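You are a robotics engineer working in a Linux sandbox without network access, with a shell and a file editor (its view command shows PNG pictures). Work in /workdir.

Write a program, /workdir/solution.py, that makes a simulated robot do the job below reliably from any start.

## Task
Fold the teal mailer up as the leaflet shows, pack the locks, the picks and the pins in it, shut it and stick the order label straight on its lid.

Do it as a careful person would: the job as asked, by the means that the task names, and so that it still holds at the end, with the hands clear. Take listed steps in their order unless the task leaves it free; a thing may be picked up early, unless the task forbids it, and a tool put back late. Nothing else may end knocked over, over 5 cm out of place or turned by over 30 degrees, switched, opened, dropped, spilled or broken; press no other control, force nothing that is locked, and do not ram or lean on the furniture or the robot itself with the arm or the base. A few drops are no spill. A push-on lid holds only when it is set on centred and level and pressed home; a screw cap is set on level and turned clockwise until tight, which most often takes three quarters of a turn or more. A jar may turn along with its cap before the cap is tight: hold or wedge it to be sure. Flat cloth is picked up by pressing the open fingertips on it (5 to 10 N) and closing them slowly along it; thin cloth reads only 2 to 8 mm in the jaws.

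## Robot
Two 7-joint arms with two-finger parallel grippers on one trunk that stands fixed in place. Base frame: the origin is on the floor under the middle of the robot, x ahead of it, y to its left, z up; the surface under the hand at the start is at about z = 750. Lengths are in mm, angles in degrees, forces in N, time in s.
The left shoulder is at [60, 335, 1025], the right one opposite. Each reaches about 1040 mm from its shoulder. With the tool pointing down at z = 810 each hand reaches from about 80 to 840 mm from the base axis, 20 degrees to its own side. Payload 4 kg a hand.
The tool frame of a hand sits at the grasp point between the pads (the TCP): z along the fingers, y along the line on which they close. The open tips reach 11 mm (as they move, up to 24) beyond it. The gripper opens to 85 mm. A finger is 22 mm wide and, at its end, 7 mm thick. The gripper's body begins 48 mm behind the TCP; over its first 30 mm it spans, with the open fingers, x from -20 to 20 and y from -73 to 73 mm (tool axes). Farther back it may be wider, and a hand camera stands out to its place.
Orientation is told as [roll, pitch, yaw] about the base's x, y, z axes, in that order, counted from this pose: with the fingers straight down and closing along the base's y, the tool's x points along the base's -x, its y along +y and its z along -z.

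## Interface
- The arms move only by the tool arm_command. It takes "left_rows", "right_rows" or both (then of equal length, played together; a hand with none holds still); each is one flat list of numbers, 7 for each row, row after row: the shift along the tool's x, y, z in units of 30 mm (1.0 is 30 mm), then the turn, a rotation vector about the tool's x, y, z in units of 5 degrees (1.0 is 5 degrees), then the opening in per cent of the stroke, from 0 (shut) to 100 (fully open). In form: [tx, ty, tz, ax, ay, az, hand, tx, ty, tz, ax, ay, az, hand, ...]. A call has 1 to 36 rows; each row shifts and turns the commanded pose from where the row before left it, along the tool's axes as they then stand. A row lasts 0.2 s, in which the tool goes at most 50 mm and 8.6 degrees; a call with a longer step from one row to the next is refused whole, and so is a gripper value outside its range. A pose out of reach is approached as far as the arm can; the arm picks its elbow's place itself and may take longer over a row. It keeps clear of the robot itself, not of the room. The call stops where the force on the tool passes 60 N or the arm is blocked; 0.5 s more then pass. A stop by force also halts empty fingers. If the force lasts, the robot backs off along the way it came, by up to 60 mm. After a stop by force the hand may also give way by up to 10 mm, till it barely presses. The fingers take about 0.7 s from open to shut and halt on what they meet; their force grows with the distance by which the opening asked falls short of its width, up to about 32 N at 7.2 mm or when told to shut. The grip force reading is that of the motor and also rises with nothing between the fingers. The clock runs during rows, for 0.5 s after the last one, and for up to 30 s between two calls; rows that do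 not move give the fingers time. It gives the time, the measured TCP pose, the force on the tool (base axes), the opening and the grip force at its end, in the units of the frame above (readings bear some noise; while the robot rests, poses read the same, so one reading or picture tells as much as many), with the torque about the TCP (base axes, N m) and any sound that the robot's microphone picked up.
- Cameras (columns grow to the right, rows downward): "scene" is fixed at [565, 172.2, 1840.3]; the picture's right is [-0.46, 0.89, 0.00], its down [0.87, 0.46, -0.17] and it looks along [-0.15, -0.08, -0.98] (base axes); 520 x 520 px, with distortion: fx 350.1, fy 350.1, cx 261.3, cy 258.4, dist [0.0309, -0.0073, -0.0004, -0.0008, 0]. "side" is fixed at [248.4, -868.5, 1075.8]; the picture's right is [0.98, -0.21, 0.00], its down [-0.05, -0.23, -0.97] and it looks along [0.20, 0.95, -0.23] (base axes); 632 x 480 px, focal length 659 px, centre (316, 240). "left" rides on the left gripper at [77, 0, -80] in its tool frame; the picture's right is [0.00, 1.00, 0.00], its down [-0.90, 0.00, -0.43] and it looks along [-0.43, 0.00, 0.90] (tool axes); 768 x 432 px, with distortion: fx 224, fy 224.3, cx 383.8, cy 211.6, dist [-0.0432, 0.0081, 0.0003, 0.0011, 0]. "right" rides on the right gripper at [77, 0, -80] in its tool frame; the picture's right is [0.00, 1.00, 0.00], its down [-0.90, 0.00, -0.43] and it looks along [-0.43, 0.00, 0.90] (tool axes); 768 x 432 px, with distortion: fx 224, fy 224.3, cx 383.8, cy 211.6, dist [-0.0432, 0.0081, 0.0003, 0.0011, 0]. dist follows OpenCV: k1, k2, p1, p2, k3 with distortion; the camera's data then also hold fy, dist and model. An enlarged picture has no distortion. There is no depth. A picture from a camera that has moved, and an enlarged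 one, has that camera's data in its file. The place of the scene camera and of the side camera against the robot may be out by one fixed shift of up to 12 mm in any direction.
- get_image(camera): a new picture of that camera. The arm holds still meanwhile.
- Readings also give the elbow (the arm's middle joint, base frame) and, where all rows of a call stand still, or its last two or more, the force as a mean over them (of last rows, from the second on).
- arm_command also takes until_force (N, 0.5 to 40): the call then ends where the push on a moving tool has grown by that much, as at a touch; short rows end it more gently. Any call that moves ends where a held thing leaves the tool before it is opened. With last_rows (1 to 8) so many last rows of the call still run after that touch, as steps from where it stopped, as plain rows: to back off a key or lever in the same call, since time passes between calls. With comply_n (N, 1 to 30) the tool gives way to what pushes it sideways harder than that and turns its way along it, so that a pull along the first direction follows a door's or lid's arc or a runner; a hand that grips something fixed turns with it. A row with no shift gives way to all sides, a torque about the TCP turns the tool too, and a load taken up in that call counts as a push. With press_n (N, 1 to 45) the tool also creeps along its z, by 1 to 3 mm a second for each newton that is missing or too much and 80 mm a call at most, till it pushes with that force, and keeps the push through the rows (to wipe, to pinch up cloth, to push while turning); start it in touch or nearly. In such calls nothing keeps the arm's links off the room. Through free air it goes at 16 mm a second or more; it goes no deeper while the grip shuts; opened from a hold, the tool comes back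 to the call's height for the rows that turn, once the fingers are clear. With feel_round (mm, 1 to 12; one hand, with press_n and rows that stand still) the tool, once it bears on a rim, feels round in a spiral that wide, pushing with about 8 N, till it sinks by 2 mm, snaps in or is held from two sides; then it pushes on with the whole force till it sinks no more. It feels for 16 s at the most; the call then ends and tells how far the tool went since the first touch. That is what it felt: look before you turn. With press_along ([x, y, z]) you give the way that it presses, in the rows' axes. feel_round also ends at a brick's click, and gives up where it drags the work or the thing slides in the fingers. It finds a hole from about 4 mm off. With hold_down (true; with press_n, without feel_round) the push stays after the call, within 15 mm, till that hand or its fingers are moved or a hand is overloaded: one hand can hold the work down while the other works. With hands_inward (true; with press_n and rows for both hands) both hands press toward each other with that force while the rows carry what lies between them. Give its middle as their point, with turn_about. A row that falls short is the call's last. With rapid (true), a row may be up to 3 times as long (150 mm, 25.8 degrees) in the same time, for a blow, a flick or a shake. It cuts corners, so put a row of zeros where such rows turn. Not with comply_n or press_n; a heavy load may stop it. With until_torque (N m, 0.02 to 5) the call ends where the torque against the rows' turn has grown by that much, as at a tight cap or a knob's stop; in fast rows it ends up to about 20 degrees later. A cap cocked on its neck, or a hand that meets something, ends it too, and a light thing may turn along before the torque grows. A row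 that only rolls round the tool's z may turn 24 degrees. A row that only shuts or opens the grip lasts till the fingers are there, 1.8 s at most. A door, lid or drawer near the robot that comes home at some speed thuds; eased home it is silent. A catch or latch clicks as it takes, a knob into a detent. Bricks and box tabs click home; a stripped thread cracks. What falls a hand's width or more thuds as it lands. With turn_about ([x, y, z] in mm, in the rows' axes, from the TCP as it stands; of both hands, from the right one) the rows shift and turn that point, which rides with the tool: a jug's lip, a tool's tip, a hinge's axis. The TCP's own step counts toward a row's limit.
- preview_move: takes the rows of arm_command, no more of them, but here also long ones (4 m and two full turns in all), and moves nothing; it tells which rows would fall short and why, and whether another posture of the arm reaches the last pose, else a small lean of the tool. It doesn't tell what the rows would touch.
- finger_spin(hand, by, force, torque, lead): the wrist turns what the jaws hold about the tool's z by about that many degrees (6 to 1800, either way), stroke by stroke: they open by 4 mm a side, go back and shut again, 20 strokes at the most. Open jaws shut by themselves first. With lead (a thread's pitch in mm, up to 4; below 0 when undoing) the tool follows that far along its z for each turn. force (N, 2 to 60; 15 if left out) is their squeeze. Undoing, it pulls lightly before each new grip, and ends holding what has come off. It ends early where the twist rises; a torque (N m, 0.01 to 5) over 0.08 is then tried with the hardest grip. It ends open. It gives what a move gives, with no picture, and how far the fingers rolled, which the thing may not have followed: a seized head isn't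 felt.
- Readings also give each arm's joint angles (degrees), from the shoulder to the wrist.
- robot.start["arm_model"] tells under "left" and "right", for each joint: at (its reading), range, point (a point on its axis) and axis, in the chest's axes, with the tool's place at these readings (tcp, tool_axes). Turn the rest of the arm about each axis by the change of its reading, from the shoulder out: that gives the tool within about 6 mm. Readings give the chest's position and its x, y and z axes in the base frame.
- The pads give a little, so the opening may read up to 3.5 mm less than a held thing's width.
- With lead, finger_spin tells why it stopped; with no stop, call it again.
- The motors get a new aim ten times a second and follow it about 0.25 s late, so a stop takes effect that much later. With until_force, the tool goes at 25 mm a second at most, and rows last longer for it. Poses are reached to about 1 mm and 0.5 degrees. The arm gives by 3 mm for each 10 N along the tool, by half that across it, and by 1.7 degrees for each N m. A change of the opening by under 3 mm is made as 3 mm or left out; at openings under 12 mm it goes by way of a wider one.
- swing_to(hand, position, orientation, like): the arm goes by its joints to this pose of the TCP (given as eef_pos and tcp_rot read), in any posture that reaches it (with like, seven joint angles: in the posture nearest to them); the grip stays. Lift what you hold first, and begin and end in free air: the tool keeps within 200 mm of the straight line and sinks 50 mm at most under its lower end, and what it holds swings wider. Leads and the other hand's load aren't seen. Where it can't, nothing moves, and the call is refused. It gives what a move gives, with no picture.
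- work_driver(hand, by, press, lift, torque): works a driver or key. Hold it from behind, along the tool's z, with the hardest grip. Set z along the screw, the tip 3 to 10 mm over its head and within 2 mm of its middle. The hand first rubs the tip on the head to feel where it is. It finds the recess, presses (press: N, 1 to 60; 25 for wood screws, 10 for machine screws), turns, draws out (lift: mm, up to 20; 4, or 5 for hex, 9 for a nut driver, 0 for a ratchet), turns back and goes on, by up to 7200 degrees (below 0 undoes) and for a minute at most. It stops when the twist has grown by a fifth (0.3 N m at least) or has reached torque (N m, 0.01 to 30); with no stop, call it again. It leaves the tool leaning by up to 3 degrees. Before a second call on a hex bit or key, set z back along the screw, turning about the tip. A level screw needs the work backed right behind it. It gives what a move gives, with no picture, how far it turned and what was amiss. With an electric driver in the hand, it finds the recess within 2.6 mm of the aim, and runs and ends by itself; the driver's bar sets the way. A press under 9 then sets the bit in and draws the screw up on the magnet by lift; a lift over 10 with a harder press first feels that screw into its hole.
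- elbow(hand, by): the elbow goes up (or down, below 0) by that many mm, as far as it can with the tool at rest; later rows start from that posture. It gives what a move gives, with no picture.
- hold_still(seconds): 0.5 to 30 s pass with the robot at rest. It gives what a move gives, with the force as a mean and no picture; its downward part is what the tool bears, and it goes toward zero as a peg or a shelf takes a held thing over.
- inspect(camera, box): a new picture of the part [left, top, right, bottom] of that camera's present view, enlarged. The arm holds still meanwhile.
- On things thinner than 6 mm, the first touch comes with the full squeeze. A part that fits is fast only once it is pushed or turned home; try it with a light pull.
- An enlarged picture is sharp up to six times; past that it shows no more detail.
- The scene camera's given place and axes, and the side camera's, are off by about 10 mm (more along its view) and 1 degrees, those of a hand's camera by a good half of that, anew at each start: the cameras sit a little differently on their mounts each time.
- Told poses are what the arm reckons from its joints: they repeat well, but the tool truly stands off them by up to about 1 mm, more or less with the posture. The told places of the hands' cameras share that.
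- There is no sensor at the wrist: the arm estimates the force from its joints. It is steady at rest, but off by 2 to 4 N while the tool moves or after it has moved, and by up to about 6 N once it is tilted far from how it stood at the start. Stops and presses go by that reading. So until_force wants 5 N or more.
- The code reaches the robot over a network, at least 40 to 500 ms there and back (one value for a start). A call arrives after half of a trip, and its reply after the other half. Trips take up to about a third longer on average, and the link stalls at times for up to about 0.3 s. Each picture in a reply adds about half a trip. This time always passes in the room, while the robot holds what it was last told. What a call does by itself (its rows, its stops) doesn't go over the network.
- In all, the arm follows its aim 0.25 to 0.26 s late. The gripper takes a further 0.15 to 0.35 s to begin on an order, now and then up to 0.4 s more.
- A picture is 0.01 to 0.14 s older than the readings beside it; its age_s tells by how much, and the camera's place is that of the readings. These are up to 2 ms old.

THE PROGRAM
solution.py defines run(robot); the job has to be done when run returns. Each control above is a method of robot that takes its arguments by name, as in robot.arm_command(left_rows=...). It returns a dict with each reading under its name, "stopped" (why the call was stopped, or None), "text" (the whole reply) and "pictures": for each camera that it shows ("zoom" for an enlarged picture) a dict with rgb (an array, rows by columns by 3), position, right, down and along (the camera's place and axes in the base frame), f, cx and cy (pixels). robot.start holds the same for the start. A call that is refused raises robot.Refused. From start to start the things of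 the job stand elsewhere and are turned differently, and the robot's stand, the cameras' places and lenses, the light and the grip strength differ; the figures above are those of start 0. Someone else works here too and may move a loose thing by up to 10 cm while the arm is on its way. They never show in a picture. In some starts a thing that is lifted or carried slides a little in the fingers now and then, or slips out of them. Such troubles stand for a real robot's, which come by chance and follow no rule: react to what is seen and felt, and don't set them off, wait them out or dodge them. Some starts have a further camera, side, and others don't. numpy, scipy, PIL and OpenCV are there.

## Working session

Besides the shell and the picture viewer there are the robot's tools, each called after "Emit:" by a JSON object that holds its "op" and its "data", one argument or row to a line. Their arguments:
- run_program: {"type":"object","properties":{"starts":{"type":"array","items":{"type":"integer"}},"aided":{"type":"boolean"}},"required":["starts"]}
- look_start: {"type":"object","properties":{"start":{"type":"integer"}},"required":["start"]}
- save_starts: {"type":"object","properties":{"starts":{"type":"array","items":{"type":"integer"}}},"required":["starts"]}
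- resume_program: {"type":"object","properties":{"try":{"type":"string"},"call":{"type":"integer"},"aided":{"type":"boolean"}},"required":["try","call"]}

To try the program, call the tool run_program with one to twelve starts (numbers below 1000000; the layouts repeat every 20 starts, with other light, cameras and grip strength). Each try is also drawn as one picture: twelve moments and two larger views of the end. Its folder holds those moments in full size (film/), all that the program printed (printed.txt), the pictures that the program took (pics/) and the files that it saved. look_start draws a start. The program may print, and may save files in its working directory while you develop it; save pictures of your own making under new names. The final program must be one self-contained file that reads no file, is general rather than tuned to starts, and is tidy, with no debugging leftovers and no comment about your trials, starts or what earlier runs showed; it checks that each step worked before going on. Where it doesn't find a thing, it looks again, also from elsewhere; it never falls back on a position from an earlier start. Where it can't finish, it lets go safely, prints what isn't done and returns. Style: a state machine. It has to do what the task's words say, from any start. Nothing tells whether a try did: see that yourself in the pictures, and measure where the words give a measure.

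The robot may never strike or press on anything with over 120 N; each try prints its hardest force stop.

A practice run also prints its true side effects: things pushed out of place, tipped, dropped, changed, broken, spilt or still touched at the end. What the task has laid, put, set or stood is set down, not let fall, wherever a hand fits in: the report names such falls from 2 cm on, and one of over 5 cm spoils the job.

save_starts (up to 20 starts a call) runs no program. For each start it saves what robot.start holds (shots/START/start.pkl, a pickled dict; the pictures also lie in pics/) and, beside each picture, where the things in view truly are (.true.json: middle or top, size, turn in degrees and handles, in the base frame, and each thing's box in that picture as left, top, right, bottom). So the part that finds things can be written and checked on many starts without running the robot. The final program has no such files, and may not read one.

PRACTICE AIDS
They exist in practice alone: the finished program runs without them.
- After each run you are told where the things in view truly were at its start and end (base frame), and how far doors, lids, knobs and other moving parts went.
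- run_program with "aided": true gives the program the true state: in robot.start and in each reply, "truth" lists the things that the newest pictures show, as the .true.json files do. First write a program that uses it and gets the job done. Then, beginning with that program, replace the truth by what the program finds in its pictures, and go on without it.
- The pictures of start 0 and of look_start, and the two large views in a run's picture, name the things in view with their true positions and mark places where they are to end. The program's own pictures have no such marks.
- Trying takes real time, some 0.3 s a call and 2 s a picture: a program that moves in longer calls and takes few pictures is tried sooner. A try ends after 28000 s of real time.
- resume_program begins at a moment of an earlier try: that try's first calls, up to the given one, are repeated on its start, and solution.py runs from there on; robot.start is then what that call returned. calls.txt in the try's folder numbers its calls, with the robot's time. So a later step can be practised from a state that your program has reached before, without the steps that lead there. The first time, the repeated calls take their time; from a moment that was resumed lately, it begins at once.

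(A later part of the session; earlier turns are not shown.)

```bash
cd /workdir; cat src/c_sight.py src/d_job.py dev/hook.py dev/mk2.py dev/m1.py
```

```text
# ---------------------------------------------------------------- shapes

CARD = 2.7
HALF = CARD / 2
# A flat convex piece: its outline and, for a flap, its parent, a point of its crease and the way it points.
Panel = namedtuple("Panel", "outline parent crease outward", defaults=(None, None, None))


def mirrored(half):
    return half + [(-u, v) for u, v in reversed(half)]


def mailer_panels():
    """The die-cut blank as it lies flat."""
    panels = {
        "floor": Panel(mirrored([(88, -51.5), (88, 51.5)])),
        "front": Panel(mirrored([(85, -51.5), (85, -106.5)]), "floor", (0, -51.5), -V),
        "back": Panel(mirrored([(85, 51.5), (85, 107)]), "floor", (0, 51.5), V),
        "lid": Panel(mirrored([(77.5, 107), (77.5, 207)]), "back", (0, 107), V),
        "tuck": Panel(mirrored([(73, 207), (73, 237), (57, 255)]), "lid", (0, 207), V),
    }
    for side, name in HAND.items():
        def flap(outline, parent, crease):
            return Panel([(side * u, v) for u, v in outline], parent, (side * crease, 0), side * U)
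        ear = [(85, 54.7), (85, 105), (108, 103.7), (133, 89), (133, 54.7)]
        wing = [(77.5, 110), (93, 115), (110, 131.5), (123.5, 152), (123.5, 185), (77.5, 201)]
        panels[name + " front ear"] = flap([(u, -v) for u, v in ear], "front", 85)
        panels[name + " back ear"] = flap(ear, "back", 85)
        panels[name + " wing"] = flap(wing, "lid", 77.5)
        panels[name + " outer"] = flap([(88, -53.5), (88, 53.5), (143.4, 53.5), (143.4, -53.5)], "floor", 88)
        panels[name + " top"] = flap([(143.4, -52), (143.4, 52), (150, 52), (150, -52)], name + " outer", 143.4)
        panels[name + " inner"] = flap([(150, -49.5), (150, 49.5), (204.5, 46.3), (204.5, -46.3)], name + " top", 150)
    return panels


def block_panels(length, width, height):
    """The top of a block and its four sides, hung from the top's edges."""
    a, b = length / 2, width / 2
    panels = {"top": Panel(mirrored([(a, -b), (a, b)]))}
    for sign in (-1, 1):
        panels[f"end{sign}"] = Panel([(sign * u, v) for u, v in ((a, -b), (a, b), (a + height, b), (a + height, -b))],
                                     "top", (sign * a, 0), sign * U)
        panels[f"side{sign}"] = Panel(mirrored([(a, sign * b), (a, sign * (b + height))]), "top", (0, sign * b), sign * V)
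    return panels


class Thing:
    """Hinged panels of one colour. The state holds x, y, z, yaw and the angle of each flap."""

    def __init__(self, name, colour, panels, thickness=0.0, spacing=8.0, folded=0.0):
        self.name, self.colour, self.panels, self.thickness = name, colour, panels, thickness
        self.state = dict(x=0.0, y=0.0, z=BENCH_Z, yaw=0.0, **{key: folded for key in list(panels)[1:]})
        self.corners = {key: np.pad(np.array(panel.outline, float), ((0, 0), (0, 1))) for key, panel in panels.items()}
        self.rims = {key: self.rim(corners, spacing) for key, corners in self.corners.items()}

    @staticmethod
    def rim(corners, spacing):
        """Points along an outline, clear of its corners, with the direction of the edge and its outward normal."""
        samples = []
        for a, b in zip(corners, np.roll(corners, -1, 0)):
            length, along = np.linalg.norm(b - a), unit(b - a)
            normal = np.cross(along, W)
            normal *= np.sign(normal @ (a - corners.mean(0)))
            count = max(1, round((length - 8) / spacing))
            samples += [(a + along * (4 + (length - 8) * (i + 0.5) / count), along, normal) for i in range(count)]
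        return np.array(samples).transpose(1, 0, 2)

    @property
    def frame(self):
        return Frame(*(self.state[key] for key in ("x", "y", "z", "yaw")))

    @frame.setter
    def frame(self, frame):
        self.state.update(zip(("x", "y", "z", "yaw"), (*frame.origin, frame.yaw)))

    def placements(self, state):
        """Rotation and offset that take each panel from the flat drawing to the base frame."""
        placed = {}
        for key, panel in self.panels.items():
            if panel.parent is None:
                placed[key] = turn(W, state["yaw"]), vec(state["x"], state["y"], state["z"] + self.thickness / 2)
            else:
                axes, offset = placed[panel.parent]
                fold, crease = turn(np.cross(panel.outward, W), state[key]), vec(*panel.crease, 0)
                placed[key] = axes @ fold, offset + axes @ (crease - fold @ crease)
        return placed

    def silhouette(self, view):
        """The rim points that the view shows against the background.

        Returns for each its panel, its place on that panel and the outward normal in the picture."""
        faces, found = [], []
        for key, (axes, offset) in self.placements(self.state).items():
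            middle = offset + axes @ self.corners[key].mean(0)
            face = W * math.copysign(self.thickness / 2, axes[:, 2] @ (view.position - middle))
            faces.append(view.ideal(offset + (self.corners[key] + face) @ axes.T))
            points, along, normals = self.rims[key]
            placed = offset + (points + face) @ axes.T
            outward = view.normals(view.ideal, placed, along @ axes.T, normals @ axes.T)
            found.append((np.full(len(points), key), points + face, view.ideal(placed) + 3 * outward,
                          view.normals(view.project, placed, along @ axes.T, normals @ axes.T), view.shows(placed)))
        keys, points, beyond, normals, keep = map(np.concatenate, zip(*found))
        for face in faces:
            edges, offsets = np.roll(face, -1, 0) - face, beyond[:, None] - face
            sides = edges[:, 0] * offsets[..., 1] - edges[:, 1] * offsets[..., 0]
            keep &= ~((sides > 0).all(1) | (sides < 0).all(1))
        return keys[keep], points[keep], normals[keep]

    def place(self, state, keys, points):
        placed = np.empty_like(points)
        for key, (axes, offset) in self.placements(state).items():
            mine = keys == key
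            placed[mine] = offset + points[mine] @ axes.T
        return placed


# ---------------------------------------------------------------- sight

def colour_map(rgb, colour):
    """How strongly each pixel has the colour, whatever its brightness."""
    r, g, b = rgb.transpose(2, 0, 1)
    if colour == "bright":
        return np.log(rgb.mean(2) + 12) / 2.2
    excess = {"teal": lambda: np.minimum(g, b) - r - abs(g - b) / 2,
              "not teal": lambda: r + abs(g - b) / 2 - np.minimum(g, b),
              "red": lambda: r - np.maximum(g, b) - abs(g - b) / 2,
              "blue": lambda: 1.3 * (b - np.maximum(r, g)),
              "yellow": lambda: np.minimum(r, g) - b - abs(r - g) / 2}[colour]()
    return excess / (rgb.max(2) + 25)


class View:
    """One picture, with its camera's place and the error of that camera's mount (shift, then turn)."""

    def __init__(self, picture, mount):
        self.rgb, self.mount, self.maps = np.asarray(picture["rgb"], np.float32), mount, {}
        self.position = vec(*picture["position"])
        self.axes = np.array([picture[key] for key in ("right", "down", "along")], float)
        self.focal = vec(picture["f"], picture.get("fy", picture["f"]))
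        self.centre = vec(picture["cx"], picture["cy"]) - 0.5
        self.lens = picture.get("dist", [0.0] * 5)

    def ideal(self, points):
        """Pixel offsets from the centre as a lens without distortion would give them."""
        seen = ((points - self.position) @ self.axes.T - self.mount[:3]) @ spin(np.radians(self.mount[3:]))
        return self.focal * seen[..., :2] / np.maximum(seen[..., 2:], 1.0)

    def project(self, points):
        x, y = np.moveaxis(np.clip(self.ideal(points) / self.focal, -3, 3), -1, 0)
        k1, k2, p1, p2, k3 = self.lens
        r2 = x * x + y * y
        radial = 1 + r2 * (k1 + r2 * (k2 + r2 * k3))
        return self.centre + self.focal * np.stack([x * radial + 2 * p1 * x * y + p2 * (r2 + 2 * x * x),
                                                    y * radial + 2 * p2 * x * y + p1 * (r2 + 2 * y * y)], -1)

    def shows(self, points):
        pixels = self.project(points)
        inside = (pixels > 4).all(-1) & (pixels < vec(*self.rgb.shape[1::-1]) - 5).all(-1)
        return inside & (np.abs(self.ideal(points) / self.focal) < 2.2).all(-1)

    @staticmethod
    def normals(projection, points, along, outward):
        at = projection(points)
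        normals = (projection(points + along) - at)[:, ::-1] * (1, -1)
        normals *= np.where(((projection(points + outward) - at) * normals).sum(1) < 0, -1, 1)[:, None]
        return normals / (np.linalg.norm(normals, axis=1, keepdims=True) + 1e-9)

    def sample(self, colour, pixels):
        if colour not in self.maps:
            self.maps[colour] = cv2.GaussianBlur(colour_map(self.rgb, colour), (0, 0), 0.7)
        flat = pixels.reshape(-1, 2).astype(np.float32)
        grid = np.pad(flat, ((0, -len(flat) % 1024), (0, 0))).reshape(-1, 1024, 2)
        values = cv2.remap(self.maps[colour], grid, None, cv2.INTER_LINEAR, borderMode=cv2.BORDER_REPLICATE)
        return values.ravel()[:len(flat)].reshape(pixels.shape[:-1])

    def edges(self, colour, pixels, normals, reach):
        """Where the colour ends along each normal within so many pixels, and whether it does."""
        steps = np.arange(-reach - 2, reach + 2.1, 0.5)
        profile = self.sample(colour, pixels[:, None] + steps[:, None] * normals[:, None])
        fall = profile[:, :-6] - profile[:, 6:]
        best = fall[:, 1:-1].argmax(1) + 1
        before, peak, after = (fall[np.arange(len(fall)), best + k] for k in (-1, 0, 1))
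        offset = steps[best + 3] + 0.25 * (before - after) / np.minimum(before - 2 * peak + after, -1e-6)
        return pixels + offset[:, None] * normals, (peak > 0.16) & (peak >= before) & (peak >= after)


Match = namedtuple("Match", "view keys points normals targets")


class Sight:
    """Finds things by fitting their silhouettes to the edges in pictures."""

    def __init__(self, robot):
        self.robot = robot
        self.mounts = {camera: np.zeros(6) for camera in ("left", "right", "scene")}

    def view(self, camera, reply=None):
        reply = reply or self.robot.get_image(camera=camera)
        return View(reply["pictures"][camera], self.mounts[camera])

    @staticmethod
    def matches(thing, views, reach):
        """Pairs silhouette points with nearby edges; also tells how many points there were."""
        found, total = [], 0
        for view in views:
            keys, points, normals = thing.silhouette(view)
            if len(keys):
                targets, good = view.edges(thing.colour, view.project(thing.place(thing.state, keys, points)), normals, reach)
                found.append(Match(view, keys[good], points[good], normals[good], targets[good]))
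                total += len(keys)
        return found, total

    @staticmethod
    def misses(thing, state, matches):
        return np.concatenate([((m.view.project(thing.place(state, m.keys, m.points)) - m.targets) * m.normals).sum(1)
                               for m in matches] + [np.zeros(0)])

    def fit(self, thing, views, doubts, reaches=(6, 3, 2), cameras=()):
        """Adjusts the parts of the state named in doubts, and the mounts of the cameras, to the views.

        Returns the share of the silhouette that then lies on an edge."""
        names = list(doubts)
        start = np.concatenate([[thing.state[name] for name in names], [0.0], np.zeros(6 * len(cameras))])
        spread = np.concatenate([[doubts[name] for name in names], [0.4], np.tile([6, 6, 6, 0.7, 0.7, 0.7], len(cameras))])
        values = start.copy()
        for index, camera in enumerate(cameras):
            values[len(names) + 1 + 6 * index:][:6] = self.mounts[camera]

        def adopt(trial):
            thing.state.update(zip(names, map(float, trial)))
            for number, name in enumerate(cameras):
                self.mounts[name][:] = trial[len(names) + 1 + 6 * number:][:6]

        for reach in reaches:
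            matches, _ = self.matches(thing, views, reach)

            def residuals(trial):
                adopt(trial)
                miss = self.misses(thing, thing.state, matches) + trial[len(names)]
                softened = np.sign(miss) * np.sqrt(np.log1p((miss / (0.3 * reach)) ** 2)) * 0.3 * reach
                return np.concatenate([softened, (trial - start) / spread])

            values = least_squares(residuals, values, x_scale=spread, max_nfev=12).x
            adopt(values)
        matches, total = self.matches(thing, views, 2)
        return np.sum(np.abs(self.misses(thing, thing.state, matches) + values[len(names)]) < 1.2) / max(total, 1)

    @staticmethod
    def search(thing, views, radius, turns, step, pivot=(0, 0, 0)):
        """Moves the thing to the shift and turn about the pivot at which most of its outline has an edge."""
        pivot = thing.frame.to_base(pivot)
        span = np.arange(-radius, radius + 0.1, step)
        shifts = np.stack(np.meshgrid(span, span, [0.0]), -1).reshape(-1, 3)
        scores = np.zeros((len(turns), len(shifts)))
        for view in views:
            keys, points, normals = thing.silhouette(view)
            if not len(keys):
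                continue
            pick = slice(None, None, len(keys) // 70 + 1)
            placed = thing.place(thing.state, keys[pick], points[pick])
            # The shift along the bench that moves each point outward in the picture.
            outward = np.stack([((view.project(placed + axis) - view.project(placed)) * normals[pick]).sum(1)
                                for axis in (U, V, np.zeros(3))], 1)
            outward *= step / (np.linalg.norm(outward, axis=1, keepdims=True) + 1e-9)
            for index, by in enumerate(turns):
                inner, outer = (view.sample(thing.colour, view.project(
                    pivot + (placed + way * outward - pivot) @ turn(W, by).T + shifts[:, None])) for way in (-1, 1))
                scores[index] += np.clip(inner - outer, -0.35, 0.35).mean(1)
        index, place = np.unravel_index(scores.argmax(), scores.shape)
        frame = thing.frame
        thing.frame = Frame(*(pivot + turn(W, turns[index]) @ (frame.origin - pivot) + shifts[place]), frame.yaw + turns[index])

    @staticmethod
    def bench_map(views, colour, z, cell=4.0):
        """The colour as seen on a level plane: a grid of points and, for each view, its strength there (nan if unseen)."""
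        grid = np.stack(np.meshgrid(np.arange(120, 900, cell), np.arange(-750, 800, cell), [z], indexing="ij"), -1)[:, :, 0]
        return grid, np.array([np.where(view.shows(grid), view.sample(colour, view.project(grid)), np.nan) for view in views])


# ---------------------------------------------------------------- the job

BLANK_MIDDLE = vec(0, 74, 0)


class Job:
    def __init__(self, robot):
        self.robot, self.arms, self.sight = robot, Arms(robot), Sight(robot)
        self.box = Thing("mailer", "teal", mailer_panels(), CARD)

    def survey(self):
        views = [self.sight.view(camera, self.robot.start) for camera in ("left", "right", "scene")]
        grid, teal = self.sight.bench_map(views, "teal", BENCH_Z)
        cover = cv2.GaussianBlur((np.nan_to_num(teal).max(0) > 0.3).astype(np.float32), (0, 0), 20)
        middle = Frame(*grid.reshape(-1, 3)[cover.argmax()], -90)
        self.arms.unwind(BENCH_Z + 320)
        views = views[:2]
        for stance in (lambda s: Aim(vec(150 * s, 0, 240), leaning(0, 0, V), STROKE),
                       lambda s: Aim(vec(130 * s, -30, 140), leaning(0, 0, s * U), STROKE),
                       lambda s: Aim(vec(150 * s, -30, 120), leaning(35 * s, 0, -s * U), STROKE)):
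            self.arms.fly(middle, **{hand: stance(side) for side, hand in HAND.items()})
            views += [self.sight.view(hand) for hand in HAND.values()]
        self.views, self.middle = views, middle

# ======== dev hook
import json as _json, builtins as _b, sys as _sys
np.set_printoptions(precision=1,suppress=True,linewidth=200)
def LOG(*a):
    with open('log.txt','a') as f: _b.print(*a,file=f)
def _short(n): return n.replace('teal mailer ','').replace('right ','R').replace('left ','L').replace(' wall','').replace(' ','_')
class Spy:
    def __init__(s,r): s.r=r; s.start=r.start; s.Refused=r.Refused; s.n=0; s.seen={}; s.job=None; s.truth={}; s.note(r.start,'start')
    def note(s,out,name):
        t={_short(x['name']):x for x in out.get('truth') or []}; s.truth.update(t)
        if out.get('pictures'):
            import pickle
            pk={k:{**v,'rgb':cv2.imencode('.png',np.asarray(v['rgb'],np.uint8))[1]} for k,v in out['pictures'].items() if k!='side'}
            j=s.job
            pickle.dump(dict(pics=pk,truth=dict(s.truth),state=dict(j.box.state) if j else None,mounts={k:v.copy() for k,v in j.sight.mounts.items()} if j else None,where=s.where()),open(f'view{s.n:03d}.pkl','wb'))
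        txt=[]; j=s.job
        for k,x in t.items():
            if k=='teal_mailer' and j:
                c=j.box.frame.to_local(x['centre']); st=f"box({c[0]:.0f},{c[1]:.0f},{c[2]:.0f};{wrap(x['yaw']-j.box.frame.yaw):.0f})".replace('-0','0')+(f" tilt{x['tilt']}" if x['tilt'] else '')
                key=(tuple(x['centre']),x['yaw'],x['tilt'])
                o=s.seen.get(k)
                if o is None or np.abs(np.subtract(o[0],key[0])).max()>1.5 or abs(o[1]-key[1])>1.5: txt.append(st); s.seen[k]=key
            elif 'now' in x and x['name'].startswith('teal'):
                if abs(s.seen.get(k,0)-x['now'])>=2.5: txt.append(f"{k}={x['now']:.0f}"); s.seen[k]=x['now']
        return ' '.join(sorted(txt))
    def where(s):
        f=_sys._getframe(); out=[]
        while f:
            if isinstance(f.f_locals.get('self'),Job) and f.f_code.co_name not in('run','<lambda>','<listcomp>'): out.append(f.f_code.co_name)
            f=f.f_back
        return '.'.join(out[::-1][-2:])
    def __getattr__(s,name):
        def call(**kw):
            out=getattr(s.r,name)(**kw); s.n+=1; j=s.job; txt=f'#{s.n} {s.where()}'
            if name=='arm_command':
                old=j.arms.reply; j.arms.reply=out
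                for h in SHOULDER:
                    if h+'_rows' in kw:
                        t=j.arms.tip(h,j.box.frame); F=j.box.frame.axes.T@out[h+'_wrist_force']; g=kw[h+'_rows'][-1]*.85
                        txt+=f" {h[0]}[{t[0]:.0f} {t[1]:.0f} {t[2]:.0f}]"+(f" F({F[0]:.0f} {F[1]:.0f} {F[2]:.0f})" if np.abs(F).max()>4.5 else '')+(f" op{out[h+'_opening']:.1f}" if out[h+'_opening']>g+1 and g<75 else '')
                        q=out[h+'_joint angles']
                        if max(abs(q[k]) for k in (0,2,4,6))>160 or q[3]>139 or q[3]<12 or abs(q[5])>110: txt+=f' q{np.round(q).astype(int).tolist()}'
                j.arms.reply=old
            else: txt+=' '+{'get_image':'look','hold_still':'wait'}.get(name,name)
            extra=[l[:170] for l in out['text'].split('\n') if not l.startswith(('left_','right_','chest','time_s','left joints','right joints'))] if name!='get_image' else []
            tr=s.note(out,name)
            if name=='arm_command' or extra or tr: LOG(txt,'|',tr,*extra)
            if j: s.snap()
            return out
        return call
    def snap(s): pass
def run(robot):
    spy=Spy(robot); job=Job(spy); spy.job=job
    try: main(job,spy)
    except Setback as e: LOG('SETBACK',e)
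    LOG('time',job.arms.reply['time_s'])
import sys,glob
src=''.join(open(f).read() for f in sorted(glob.glob('/workdir/src/[a-z]_*.py')))
if len(sys.argv)>1: src+=open('/workdir/dev/hook.py').read()+open(f'/workdir/dev/{sys.argv[1]}.py').read()
open('/workdir/solution.py','w').write(src)
compile(src,'solution.py','exec')
def main(job,spy):
    job.survey(); LOG(job.middle.origin, spy.truth['teal_mailer']['centre'])
```

```bash
cd /workdir; cat dev/st.py
```

```text
def R_(b,h): return b.B.T@b.R[h]
def front(b,top=152):
    RL=tilt(-40,0,[-1,0,0]); RR=tilt(0,1,[0,-1,0]); z=press_z(RL)
    b.send({'left':b.path('left',([-150,0,200],RL)),'right':b.path('right',([60,-120,200],RR))})
    b.send({'left':b.path('left',None,[([30,-5,20],RL)],[([30,-5,z],RL,0,[0,0,-35])]),
            'right':b.path('right',None,[([22,-124,25],RR)],[([22,-124,0],RR,0,[0,0,-2])])})
    F=13
    b.two({'left':[([30,-5,z],RL,0,[0,0,-35]),([30,-5,z],RL,0,[0,-F,-35])],'right':[([22,-117.5,0],RR,0,[0,0,-2])]+[([22,-62.5-55*cosd(a)-1.4*sind(a),53*sind(a)],RR,0,[0,F,pw(a,[(0,-2),(3,4),(20,2),(45,-3)])[0]]) for a in range(0,46,3)]},step=4,tag='lift')
    b.two({'left':[([30,-5,z],RL,0,[0,0,-15]),([30,-5,20],RL),([0,32,20],RL),([0,32,z],RL),([0,32,z],RL,0,[0,-3,-30])],'right':[([22,-125,38],RR),([22,-125,5],RR)]},step=10)
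    def at(a):
        if a<=90: return ([22,-51.5-11-1.4-55*cosd(a),max(5,55*sind(a)-15)],RR,0)
        f=pw(a,[(90,3),(134,4),(144,14),(160,14)])[0]
        return ([22,-51.5-11-1.4*sind(a)-42*cosd(a),1.4-1.4*cosd(a)+42*sind(a)],RR,0,[0,f*sind(a),f*cosd(a)])
    b.go('right',*[at(a) for a in (*range(15,136,8),*np.linspace(135,top,7)[1:])],step=10,tag='over')
    b.wait(5)
    b.go('right',*[at(a) for a in range(top-10,64,-10)],([22,-110,90],RR,0),step=14)
    b.go('left',([0,32,20],RL,0),([-100,32,150],RL,0))
GAM=45
LID=[58.]
def need(b,**kw):
    A=b.angles(quiet=True)
    for k,(lo,hi) in kw.items():
        if k in A and not lo<=A[k]<=hi: b.look('side',(0,30,60),170); raise SystemExit(f'{k}={A[k]}')
def lidgrip(wall,back,push=None,g=0,out=0):
    Q=rot([1,0,0],-back); R=Q@tilt(-GAM,0,[1,0,0])
    return (np.array([0,51.5+55.5*cosd(wall),1.35+55.5*sind(wall)])+Q@[-68,0,LID[0]]-R[:,2]*out,R,g,push)
def back(b):
    H=tilt(10,0,[1,0,0]); hp=np.array([-15,-1,press_z(H)])
    n=unit([-0.33,0.944,0]); RL=lean(n,-1,n); e=np.array([-97,194.5,0])
    b.send({'left':b.path('left',(e+n*18+Z*120,RL),[(e+n*18+Z*20,RL)],[(e+n*18,RL,0,[0,0,-3])]),'right':b.path('right',(hp+Z*100,H),[(hp+Z*15,H)],[(hp,H,0,[0,0,-30])],lift=100)})
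    F=9
    def arc(a): return ([-97,107+87.5*cosd(a)+1.4*sind(a),85*sind(a)]+n*11,RL,0,-n*F+Z*pw(a,[(0,-3),(3,1),(20,0),(45,-3)])[0])
    b.two({'left':[(e+n*11,RL,0,[0,0,-3])]+[arc(a) for a in (*range(0,21,2),*range(23,42,3))],'right':[(hp,H,0,[0,0,-30]),(hp,H,0,n*F-Z*30)]},step=5,tag='lift')
    b.two({'left':[([-100,v,z],tilt(-ln,0,n)) for v,z,ln in ((174,59,3),(162,64,7),(148,68,12),(133,70,16),(118,70,20),(98,68,20))],'right':[(hp,H,0,[0,3,-30])]},step=10)
    G=lidgrip(0,0)[1]
    b.go('left',([-104,150,72],tilt(-20,0,n)),([-110,180,90],tilt(-20,0,n)),([-115,180,130],tilt(-20,0,n)),step=25)
    b.send({'left':b.path('left',([-150,140,120],G,100),[([-150,140,110],G,100),([-84,140,42],G,100)])})
    b.go('left',([-76,122,50],G,70),([-68,110,59],G,30),*[lidgrip(0,0)]*3,step=25,tag='grip')
    b.go('left',lidgrip(0,0,[0,0,-22]),step=4,tag='seat'); LID[0]=b.tip('left')[2]-1.35; print('LID',LID)
    def held(t): return lidgrip(t,pw(t,[(0,0),(30,0),(90,25),(135,28)])[0],[0,*pw(t,[(0,0,1),(45,-2,1),(70,-3,-8),(90,-4,-18),(110,-1,-18),(135,2,-15)])])
    b.go('left',*[held(t) for t in range(10,91,10)],step=10,tag='up')
    b.go('right',(hp+[0,0,20],H),(hp+[60,-10,130],H)); need(b,back=(82,98))
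    b.go('left',*[held(t) for t in (100,110,117,123,129,133)],step=10,tag='over'); need(b,back=(122,140))
    b.wait(3)
    b.go('left',*[lidgrip(t,k,[0,0,-16]) for t,k in ((120,34),(105,42),(88,52))],step=10,tag='back'); need(b,back=(82,94))
def unlid(b):
    b.go('left',lidgrip(88,52),lidgrip(75,52),lidgrip(72,52,None,40),lidgrip(72,52,None,70),lidgrip(72,52,None,70,90),step=25,tag='unlid')
def relid(b,back=40):
    LID[0]=58
    b.send({'left':b.path('left',lidgrip(70,45,None,100,110),[lidgrip(70,45,None,100,10)],lift=120)})
    b.go('left',lidgrip(78,25,None,60,4),lidgrip(88,5,None,25),lidgrip(88,0,None,16),*[lidgrip(88,0)]*3,step=15,tag='relid')
    b.go('left',lidgrip(88,0,[0,-1,-18]),step=4,tag='seat'); LID[0]=b.tip('left')[2]-56.8; print('LID',LID)
    b.go('left',lidgrip(88,back,[0,-1,-16]),tag='lean')
def hold(b,s,lean_=12):
    h=HAND(s); R=tilt(lean_*s,0,[s,0,0]); u=45*s
    b.send({h:b.path(h,([u+20*s,-56,110],R,45),[([u,-56,20],R,45)],[([u,-53,20],R,25),([u,-51.5,20],R,0),([u,-51.5,20],R,0),([u,-51.5,20],R,0),([u,-51.5,20],R,0,[0,0,-4])],lift=110)},tag='hold')
    return lambda F:([u,-51.5,20],R,0,F)
def release(b,s):
    h=HAND(s); R=R_(b,h); u=45*s
    b.go(h,([u,-51.5,20],R,0),([u,-53,20],R,30),([u,-54,20],R,45),([u,-54,20],R,45),([u+20*s,-54,110],R,45),tag='release')
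def ear(b,s,f,wall,top,a0=0):
    # f=-1 front, +1 back
    h=HAND(s); ln=40 if f>0 else 20; R=tilt(ln*s,0,[-s,0,0] if f>0 else [s,0,0])
    up=np.array([0,f*cosd(wall),sind(wall)]); nn=np.array([0,-f*sind(wall),cosd(wall)]); o=np.array([s,0,0.])
    base=np.array([85*s,51.5*f,1.35])+up*(5+11*sind(ln))
    def at(a):
        out=o*sind(a)-nn*cosd(a); rho=1.35+11*abs(out@R[:,0])+7*abs(out@R[:,1])
        p=base+33*(o*cosd(a)+nn*sind(a))+out*rho; p[2]=max(p[2],6+11*sind(ln))
        return (p,R)
    p=at(a0)[0]+[4*s,f*16,0]
    b.send({h:b.path(h,(p-R[:,2]*110,R),[(p,R)],lift=110)})
    b.go(h,*[at(a) for a in np.linspace(a0,top,14)],step=12,tag='ear')
    b.wait(3)
    b.go(h,*[at(a) for a in np.linspace(top,75,5)[1:]],(at(75)[0]-R[:,2]*60,R),step=20)
def side(b,s,holder):
    h=HAND(s); o=HAND(-s); RL=tilt(-s,0,[-s,0,0]); V=-25; F=6
    b.send({h:b.path(h,([222*s,V,110],RL),[([222*s,V,20],RL)],[([222*s,V,0],RL,0,[0,0,-3])],lift=110)})
    def arc(a): return ([s*(147+57.5*cosd(a)+1.4*sind(a)+11),V,55*sind(a)],RL,0,[-s*F,0,pw(a,[(0,-3),(3,1),(20,0),(45,-2)])[0]])
    b.two({h:[([215.5*s,V,0],RL,0,[0,0,-3])]+[arc(a) for a in range(0,43,3)],o:[holder([0,0,-14]),holder([s*F,0,-14])]},step=4,tag='lift')
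    b.two({h:[([u*s,V,z],RL) for u,z in ((190,38),(178,39),(166,39),(154,39))],o:[holder([0,0,-14])]},step=10)
    G=tilt(0,0,[0,1,0]); V=-12
    b.send({h:b.path(h,None,[([205*s,-25,42],RL),([205*s,-25,80],RL)])})
    b.send({h:b.path(h,([175*s,V,80],G,75),[([175*s,V,80],G,75),([175*s,V,26],G,75)],[([160*s,V,26],G,45),([149*s,V,26],G,15),([148*s,V,26],G,0),([148*s,V,26],G,0),([148*s,V,26],G,0)])},tag='grip')
    def held(t): return ([s*(88+55.4*cosd(t)+pw(t,[(0,4.6),(90,0)])[0]),V,1.35+55.4*sind(t)+pw(t,[(0,24.6),(90,26)])[0]],G)
    b.go(h,*[held(t) for t in range(10,91,10)],step=10,tag='outer')
    b.go(h,(held(70)[0],G,0),(held(60)[0],G,50),(held(55)[0],G,70),([125*s,V,115],G,70),step=25)
def roll(b,s,V=-12,look=False):
    h=HAND(s)
    def jaw(lean_,op,u,z):
        R=tilt(s*lean_,0,[0,1,0]); across=np.array([-s*cosd(lean_),0,sind(lean_)])
        return (np.array([s*u,V,z])+across*op/2,R,op/0.85)
    b.send({h:b.path(h,jaw(0,45,215,125),[jaw(30,45,215,100),jaw(30,45,205,50)],lift=125)})
    for seg in ([(30,45,150,48),(30,45,120,47),(30,45,92,46),(20,42,91,40),(10,40,91,34),(0,38,91,28)],[(0,25,92,26),(0,15,91,25)]):
        b.go(h,*[jaw(*k) for k in seg],step=9,tag=str(seg[-1]))
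        if look: b.look('side',(s*80,0,50),100,show=False)
def pinch(b,s,V=-12):
    h=HAND(s); R=tilt(0,0,[0,1,0]); u=85.3*s
    b.send({h:b.path(h,([u,V,85],R,45),[([u,V,85],R,45),([u,V,85],R,45),([u,V,28],R,45)],[([u,V,28],R,25),([u,V,28],R,0),([u,V,28],R,0),([u,V,28],R,0),([u,V,28],R,0,[0,0,-8])],lift=80)},tag='pinch')
def jaw(s,lean_,op,u,z,V=-12,g=None,push=None):
    R=tilt(s*lean_,0,[0,1,0]); across=np.array([-s*cosd(lean_),0,sind(lean_)])
    tip=np.array([s*u,V,z])+across*op/2
    if g is None: return (tip,R,op/0.85,push)
    return (tip+R[:,2]*(reach(g)-reach(op/0.85)),R,g,push)

def lock(b,s,V=-12):
    h=HAND(s); R=tilt(0,0,[0,1,0]); u=85.3*s; g=7.5/.85
    b.go(h,jaw(s,0,7.5,91,28),jaw(s,0,7.5,89.1,28),*[([u,V,28],R,g)]*3,tag='shut')
    for i in range(5):
        z=b.tip(h)[2]
        if z<14: break
        b.go(h,([u,V,z],R,g,[0,0,-44]),step=3,tag='drag')
    z=b.tip(h)[2]
    b.go(h,([u,V,z],R,g),([u,V,z],R,20),([u,V,z],R,45),([u,V,z],R,45),([u,V,z],R,45),([u,V,z],R,45),([u,V,80],R,45),([u,V,80],R,0),([u,V,80],R,0),([u,V,80],R,0),([u,V,80],R,0),tag='off')
    b.go(h,([u,V,64],R,0),([u,V,58,],R,0,[0,0,-20]),step=3)
    b.go(h,([u,V,80],R,0))
def unpinch(b,s,V=-12):
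    h=HAND(s); R=tilt(0,0,[0,1,0]); u=85.3*s
    b.go(h,([u,V,28],R,0),*[([u,V,28],R,45)]*4,([u,V,90],R,45),([u+100*s,V-30,170],R,45),tag='unpinch')
def pack(b,name,c,yaw,w,u,ln,slide=0):
    h='left'; c=b.B.T@(np.array(c,float)-b.o); a=b.B.T@np.array([cosd(yaw),sind(yaw),0])
    away=b.B.T@(b.o+b.B@c-[60,335,0]); a=a if a[:2]@away[:2]>0 else -a
    R=lean(-a,15,a); tip=c+[0,0,-2]+a*2; g=(w+18)/.85; gs=(w-2)/.85
    b.send({h:b.path(h,(tip+Z*110,R,g),[(tip+Z*20,R,g)],[(tip,R,g)],lift=120)},tag='reach')
    hold=lambda t,R:(t+R[:,2]*(reach(gs)-reach(w/.85)),R,gs)
    b.go(h,*[hold(tip,R)]*3,tag='grip'); print(b.last['left_opening'],b.last['left_finger_force'])
    Q=rot([0,1,0],ln); Rp=Q@lean([0,-1,0],15,[0,1,0]); t=np.array([u+np.sign(u)*(w/2*(cosd(ln)-1)-8*abs(sind(ln))),4,2.7+1+8*cosd(ln)+w/2*abs(sind(ln))])+Q@[0,2,-2]
    b.send({h:b.path(h,hold(t+[-slide,-20,110],Rp),[hold(t+[-slide,-8,60],Rp),hold(t+[-slide,0,20],Rp)],[hold(t+[-slide,0,1],Rp),hold(t,Rp)],lift=125)},tag='place')
    go=(w+6)/.85
    b.go(h,*[(t,Rp,go)]*3,(t-Rp[:,2]*25,Rp,go),(t-Rp[:,2]*25+[0,-10,90],Rp,go),step=20,tag='off')
HINGE=np.array([0,52.5,56.8])
def onlid(k,u,n,l,R,g=0,push=None,out=0):
    Q=rot([1,0,0],-k); return (HINGE+Q@[u,-n,l]-(Q@R)[:,2]*out,Q@R,g,push)

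def SIDE(s,a=55): return tilt(a*s,0,[-s,0,0])
def atcp(pose,g): # same TCP as the shut pose
    t,R,_,p=pose; return (t+R[:,2]*(reach(g)-reach(0)),R,g,p)
def takelid(b,k0=28):
    G=SIDE(-1,45); f=lambda k,out=0:onlid(k,-68,0,54,G,0,None,out)
    b.send({'left':b.path('left',atcp(f(k0,90),100),[atcp(f(k0),100)],lift=120)})
    b.go('left',*[f(k0)]*5,f(k0/2),f(0),tag='lid')
def tuck(b,top=145):
    R=tilt(0,0,[0,1,0])
    def at(a):
        n=32*sind(a)+1.4*-cosd(a)+pw(a,[(0,-11),(70,-11),(110,11),(180,11)])[0]
        return onlid(0,25,n,100+32*cosd(a)+1.4*sind(a),R)
    b.send({'right':b.path('right',onlid(0,25,-35,175,R),[onlid(0,25,-30,132,R)],lift=230)})
    b.go('right',*[at(a) for a in np.linspace(0,top,12)],step=12,tag='tuck'); b.look('side',(0,50,130),100); b.wait(2)
    b.go('right',*[at(a) for a in (130,110,90)],onlid(0,25,30,170,R),onlid(0,130,0,170,R),step=20,tag='off')

def wing(b,s,k=0,keep=False):
    h=HAND(s); R=SIDE(s)
    at=lambda n,d,op:onlid(k,s*(77.5+d+6),n-op/2,46+max(d,0)*.3,R,op/.85)
    if s>0: b.send({h:b.path(h,at(-30,90,0),[at(-25,28,0)])})
    else:
        G=SIDE(-1,45); f=lambda out:onlid(0,-68,0,54,G,0,None,out)
        b.go(h,*[atcp(f(0),60)]*4,atcp(f(75),60),tag='let'); b.go(h,at(-45,70,0),at(-45,70,0),at(-45,70,0),at(-45,28,0))
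    b.go(h,*[at(n,d,0) for n,d in ((-9,28),(8,28),(22,20))],step=12,tag='push')
    b.go(h,*[at(n,d,0) for n,d in ((32,8),(32,-4),(28,-14))],step=12,tag='push')
    b.go(h,at(28,-4,0),at(28,36,0),*[at(30,36,54)]*3,step=20,tag='back')
    b.go(h,*[at(*k) for k in ((30,12,50),(29,0,44),(26,-14,36),(19,-24,26),(14,-30,16.5),(14,-30,16.5))],step=10,tag='die')
    off=lambda:b.go(h,at(14,-30,18),at(14,-30,18),at(18,-26,24),at(22,-15,32),at(24,0,38),at(24,20,40),at(24,70,40),at(0,130,40),step=15,tag='off')
    if keep:
        b.go(h,*[onlid(k,s*53,1.3,46,R)]*4,tag='pinch'); return off
    b.wait(2.5); off()
def steady(b):
    R=tilt(0,-35,[0,1,0]); t=np.array([85.3,-22,38.])
    b.send({'right':b.path('right',atcp((t-R[:,2]*75,R,0,None),40),[atcp((t,R,0,None),40)],lift=150)})
    b.go('right',*[(t,R,0)]*4,tag='steady')
    return lambda:b.go('right',*[atcp((t,R,0,None),40)]*3,atcp((t-R[:,2]*75,R,0,None),40),(t-R[:,2]*75+[110,0,50],R,40),tag='leave')
def fork(A,ln,op,push=None):
    c=A+np.array([cosd(ln),-sind(ln)])*op/2
    return ([-15,HINGE[1]-c[0],HINGE[2]+c[1]],tilt(0,-ln,[-1,0,0]),op/.85,push)
def lidpt(beta,l=75): return np.array([l*cosd(beta)-1.35*sind(beta),l*sind(beta)+1.35*cosd(beta)])
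def vee(beta,th,d=24):
    A=lidpt(beta); a=beta-th; Bp=np.array([100*cosd(beta)+d*cosd(a)-1.35*sind(a),100*sind(beta)+d*sind(a)+1.35*cosd(a)])
    return fork(A,math.degrees(math.atan2(A[1]-Bp[1],Bp[0]-A[0])),np.linalg.norm(Bp-A))
def shut(b,leave):
    b.send({'left':b.path('left',fork(np.array([-35,150]),0,85),[fork(np.array([-35,72]),0,85)],lift=210)})
    b.go('left',*[fork(lidpt(k),0,85) for k in (105,95,85,75,65)],step=10,tag='65')
    leave()
    b.go('left',*[fork(lidpt(k),0,85) for k in (55,45,35)],step=10,tag='35')
    b.go('left',fork(lidpt(35),2,60),fork(lidpt(35),2,48),vee(35,80),vee(35,97),vee(35,114),vee(35,114),step=5,tag='tuck'); b.look('side',(0,0,60),120)
    b.go('left',vee(28,114),vee(19,112),step=5,tag='in'); b.look('side',(0,0,60),120)
    b.go('left',fork(lidpt(17),18,36),fork(lidpt(17),16,48),fork(lidpt(14),16,64),fork(lidpt(7),22,64),fork(lidpt(0),25,64),step=6,tag='0'); b.look('side',(0,0,60),120)
    b.go('left',fork(lidpt(0),25,64,[0,0,-15]),step=2)
    b.go('left',fork(lidpt(0),25,64,[0,0,-30]),step=2); b.look('side',(0,0,60),120)
    b.go('left',fork(lidpt(0)+[0,80],25,85)); b.wait(3); b.look('side',(0,0,60),120)

def holdwing(b,s=1):
    h=HAND(s); R=tilt(0,-50,[0,1,0]); t=onlid(0,s*79,22,52,R)[0]
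    b.send({h:b.path(h,atcp((t-R[:,2]*70,R,0,None),35),[atcp((t,R,0,None),35)],lift=150)})
    b.go(h,*[(t,R,0)]*4,tag='holdwing')
    return lambda:b.go(h,*[atcp((t,R,0,None),35)]*3,atcp((t-R[:,2]*75,R,0,None),35),(t-R[:,2]*75+[110*s,0,50],R,35),tag='leave')

def onwing(s,phi,d,l,gam,k=0,g=0,out=0):
    Q=rot([0,0,1],-s*phi); R=Q@SIDE(s,gam); p=np.array([s*77.5,0,l])+Q@[s*d,0,0]
    return onlid(k,p[0],-p[1],p[2],R,g,None,out)
def wing2(b,s,k=0):
    h=HAND(s); R=SIDE(s)
    at=lambda n,d,op:onlid(k,s*(77.5+d+6),n-op/2,46+max(d,0)*.3,R,op/.85)
    f=onlid(0,-68,0,54,SIDE(-1,45),0)
    b.go(h,*[atcp(f,20)]*3,atcp(onwing(s,0,20,50,50),20),*[onwing(s,0,20,50,50)]*3,tag='regrip')
    b.go(h,*[onwing(s,a,20,50,50) for a in range(0,106,7)],tag='turn')
    b.go(h,*[atcp(onwing(s,a,20,50,50),40) for a in (90,75,60)],atcp(onwing(s,60,20,50,50,out=55),40),at(30,45,54),at(30,36,54),tag='let')
    b.go(h,*[at(*k) for k in ((30,12,50),(29,0,44),(26,-14,36),(19,-24,26),(14,-30,16.5),(14,-30,16.5))],step=10,tag='die')
    b.wait(2.5)
    b.go(h,at(18,-26,24),at(22,-15,32),at(24,0,38),at(24,20,40),at(24,70,40),at(0,130,40),step=15,tag='off')

def tuckhold(b,u=5):
    R=tilt(0,0,[1,0,0])
    at=lambda n,l,op:onlid(0,u,n-op/2,l,R,op/.85)
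    b.send({'right':b.path('right',at(32,150,45),[at(32,118,45)],lift=210)})
    b.go('right',*[at(*k) for k in ((32,100,42),(29,88,36),(22,78,26),(14,72,17),(8,70,10))],step=8,tag='die')
    f=onlid(0,u,1.4,69,R); b.go('right',*[f]*3,tag='flat')
    def leave():
        b.go('right',*[at(*k) for k in ((12,71,15),(22,78,26),(29,88,36),(32,100,42),(32,150,45))],step=12,tag='off')
        b.go('right',onlid(0,130,20,170,R,50))
    return leave

def presswall(b,s=1,F=18,v=-10):
    h=HAND(s); R=tilt(30*s,0,[-s,0,0]); t=np.array([s*(86+11*cosd(30)),v,58+11*sind(30)])
    R=tilt(30*s,0,[0,1,0]); t=np.array([s*(87-7*cosd(30)),v,58+7*sind(30)])
    b.send({h:b.path(h,(t+[40*s,0,60],R),[(t+[0,0,8],R)],[(t,R,0,[0,0,-F])],lift=130)},tag='presswall')
    return lambda:b.go(h,(t+[0,0,10],R),(t+[70*s,0,80],R))

def vee2(beta,th,d=24,l=60):
    A=lidpt(beta,l); a=beta-th; Bp=np.array([100*cosd(beta)+d*cosd(a)-1.35*sind(a),100*sind(beta)+d*sind(a)+1.35*cosd(a)])
    return fork(A,math.degrees(math.atan2(A[1]-Bp[1],Bp[0]-A[0])),np.linalg.norm(Bp-A))
def shut2(b,k=-36):
    R=SIDE(1); l=60
    b.go('right',onlid(0,53,1.3,46,R,0,[0,0,-8]),*[onlid(a,53,1.3,46,R,0,[0,0,-8]) for a in np.linspace(0,k,5)[1:]],tag='lean')
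    A=lidpt(90+k,l)
    b.send({'left':b.path('left',fork(A+[-8,90],0,85),[fork(A+[-8,10],0,85)],[fork(A,0,85)],lift=200)},tag='fork')
    at=lambda n,d,op:onlid(k,77.5+d+6,n-op/2,46+max(d,0)*.5,R,op/.85)
    b.go('right',onlid(k,53,1.3,46,R),at(14,-30,18),at(14,-30,18),at(18,-26,24),at(22,-15,32),at(24,0,38),at(24,20,40),at(24,70,40),onlid(0,215,0,80,R,40),step=15,tag='off')
def shut3(b,l=60):
    b.go('left',*[fork(lidpt(k,l),0,85) for k in (45,35)],step=10,tag='35')
    b.go('left',fork(lidpt(35,l),0,70),vee2(35,80),vee2(35,97),vee2(35,114),vee2(35,114),step=5,tag='tuck')
    b.go('left',vee2(28,114),vee2(19,112),step=5,tag='in'); b.look('side',(0,0,60),120)
    b.go('left',fork(lidpt(17,l),12,52),fork(lidpt(17,l),10,64),fork(lidpt(14,l),8,80),fork(lidpt(7,l),5,80),fork(lidpt(2,l),5,80),step=6,tag='0'); b.look('side',(0,0,60),120)
    b.go('left',fork(lidpt(0,l),5,80,[0,0,-15]),step=2)
    b.go('left',fork(lidpt(0,l)+[0,80],5,80)); b.wait(3); b.look('side',(0,0,60),120)
    V=tilt(0,0,[-1,0,0])
    b.go('left',([0,-35,130],V,0),([0,-35,130],V,0),([0,-35,130],V,0),([0,-35,60],V,0),step=15)
    b.go('left',([0,-35,58],V,0,[0,0,-15]),step=2)
    b.go('left',([0,-35,58],V,0,[0,0,-35]),step=2); b.wait(5); b.look('side',(0,0,60),120)
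    b.go('left',([0,-35,130],V,0)); b.wait(5); b.look('side',(0,0,60),120)

def presswall(b,s,F=30,v=-10,a=22):
    h=HAND(s); R=tilt(a*s,0,[s,0,0]); t=np.array([s*(89+3*cosd(a)),v,58-3*sind(a)])
    b.send({h:b.path(h,(t+[50*s,0,60],R),[(t+[0,0,10],R)],[(t,R,0,[0,0,-F])],lift=130)},tag='presswall')
    return lambda:b.go(h,(t+[0,0,10],R),(t+[70*s,0,80],R))
def fork(A,ln,op,push=None):
    c=A+np.array([cosd(ln),-sind(ln)])*op/2
    return ([10,HINGE[1]-c[0],HINGE[2]+c[1]],tilt(0,-ln,[1,0,0]),op/.85,push)
def shut4(b,l=65):
    h='right'
    b.send({h:b.path(h,fork(np.array([-40,150]),0,85),[fork(np.array([-40,l]),0,85)],lift=210)})
    b.go(h,*[fork(lidpt(k,l),0,85) for k in (115,105,95,85,75,65,55,45,35)],step=10,tag='35')
    b.go(h,fork(lidpt(35,l),0,70),vee2(35,80,l=l),vee2(35,97,l=l),vee2(35,114,l=l),vee2(35,114,l=l),step=5,tag='tuck')
    b.go(h,vee2(28,114,l=l),vee2(19,112,l=l),step=5,tag='in'); b.look('side',(0,0,60),120)
    b.go(h,fork(lidpt(17,l),14,48),fork(lidpt(17,l),10,64),fork(lidpt(14,l),8,80),fork(lidpt(7,l),5,80),fork(lidpt(2,l),5,80),step=6,tag='0'); b.look('side',(0,0,60),120)
    b.go(h,fork(lidpt(0,l),5,80,[0,0,-12]),step=2)
    b.go(h,fork(lidpt(0,l)+[0,80],5,80)); b.wait(3); b.look('side',(0,0,60),120)
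    V=tilt(0,0,[1,0,0])
    b.go(h,([10,-35,130],V,0),([10,-35,130],V,0),([10,-35,130],V,0),([10,-35,60],V,0),step=15)
    b.go(h,([10,-35,58],V,0,[0,0,-15]),step=2)
    b.go(h,([10,-35,58],V,0,[0,0,-35]),step=2); b.wait(5); b.look('side',(0,0,60),120)
    b.go(h,([10,-35,130],V,0)); b.wait(5); b.look('side',(0,0,60),120)
```

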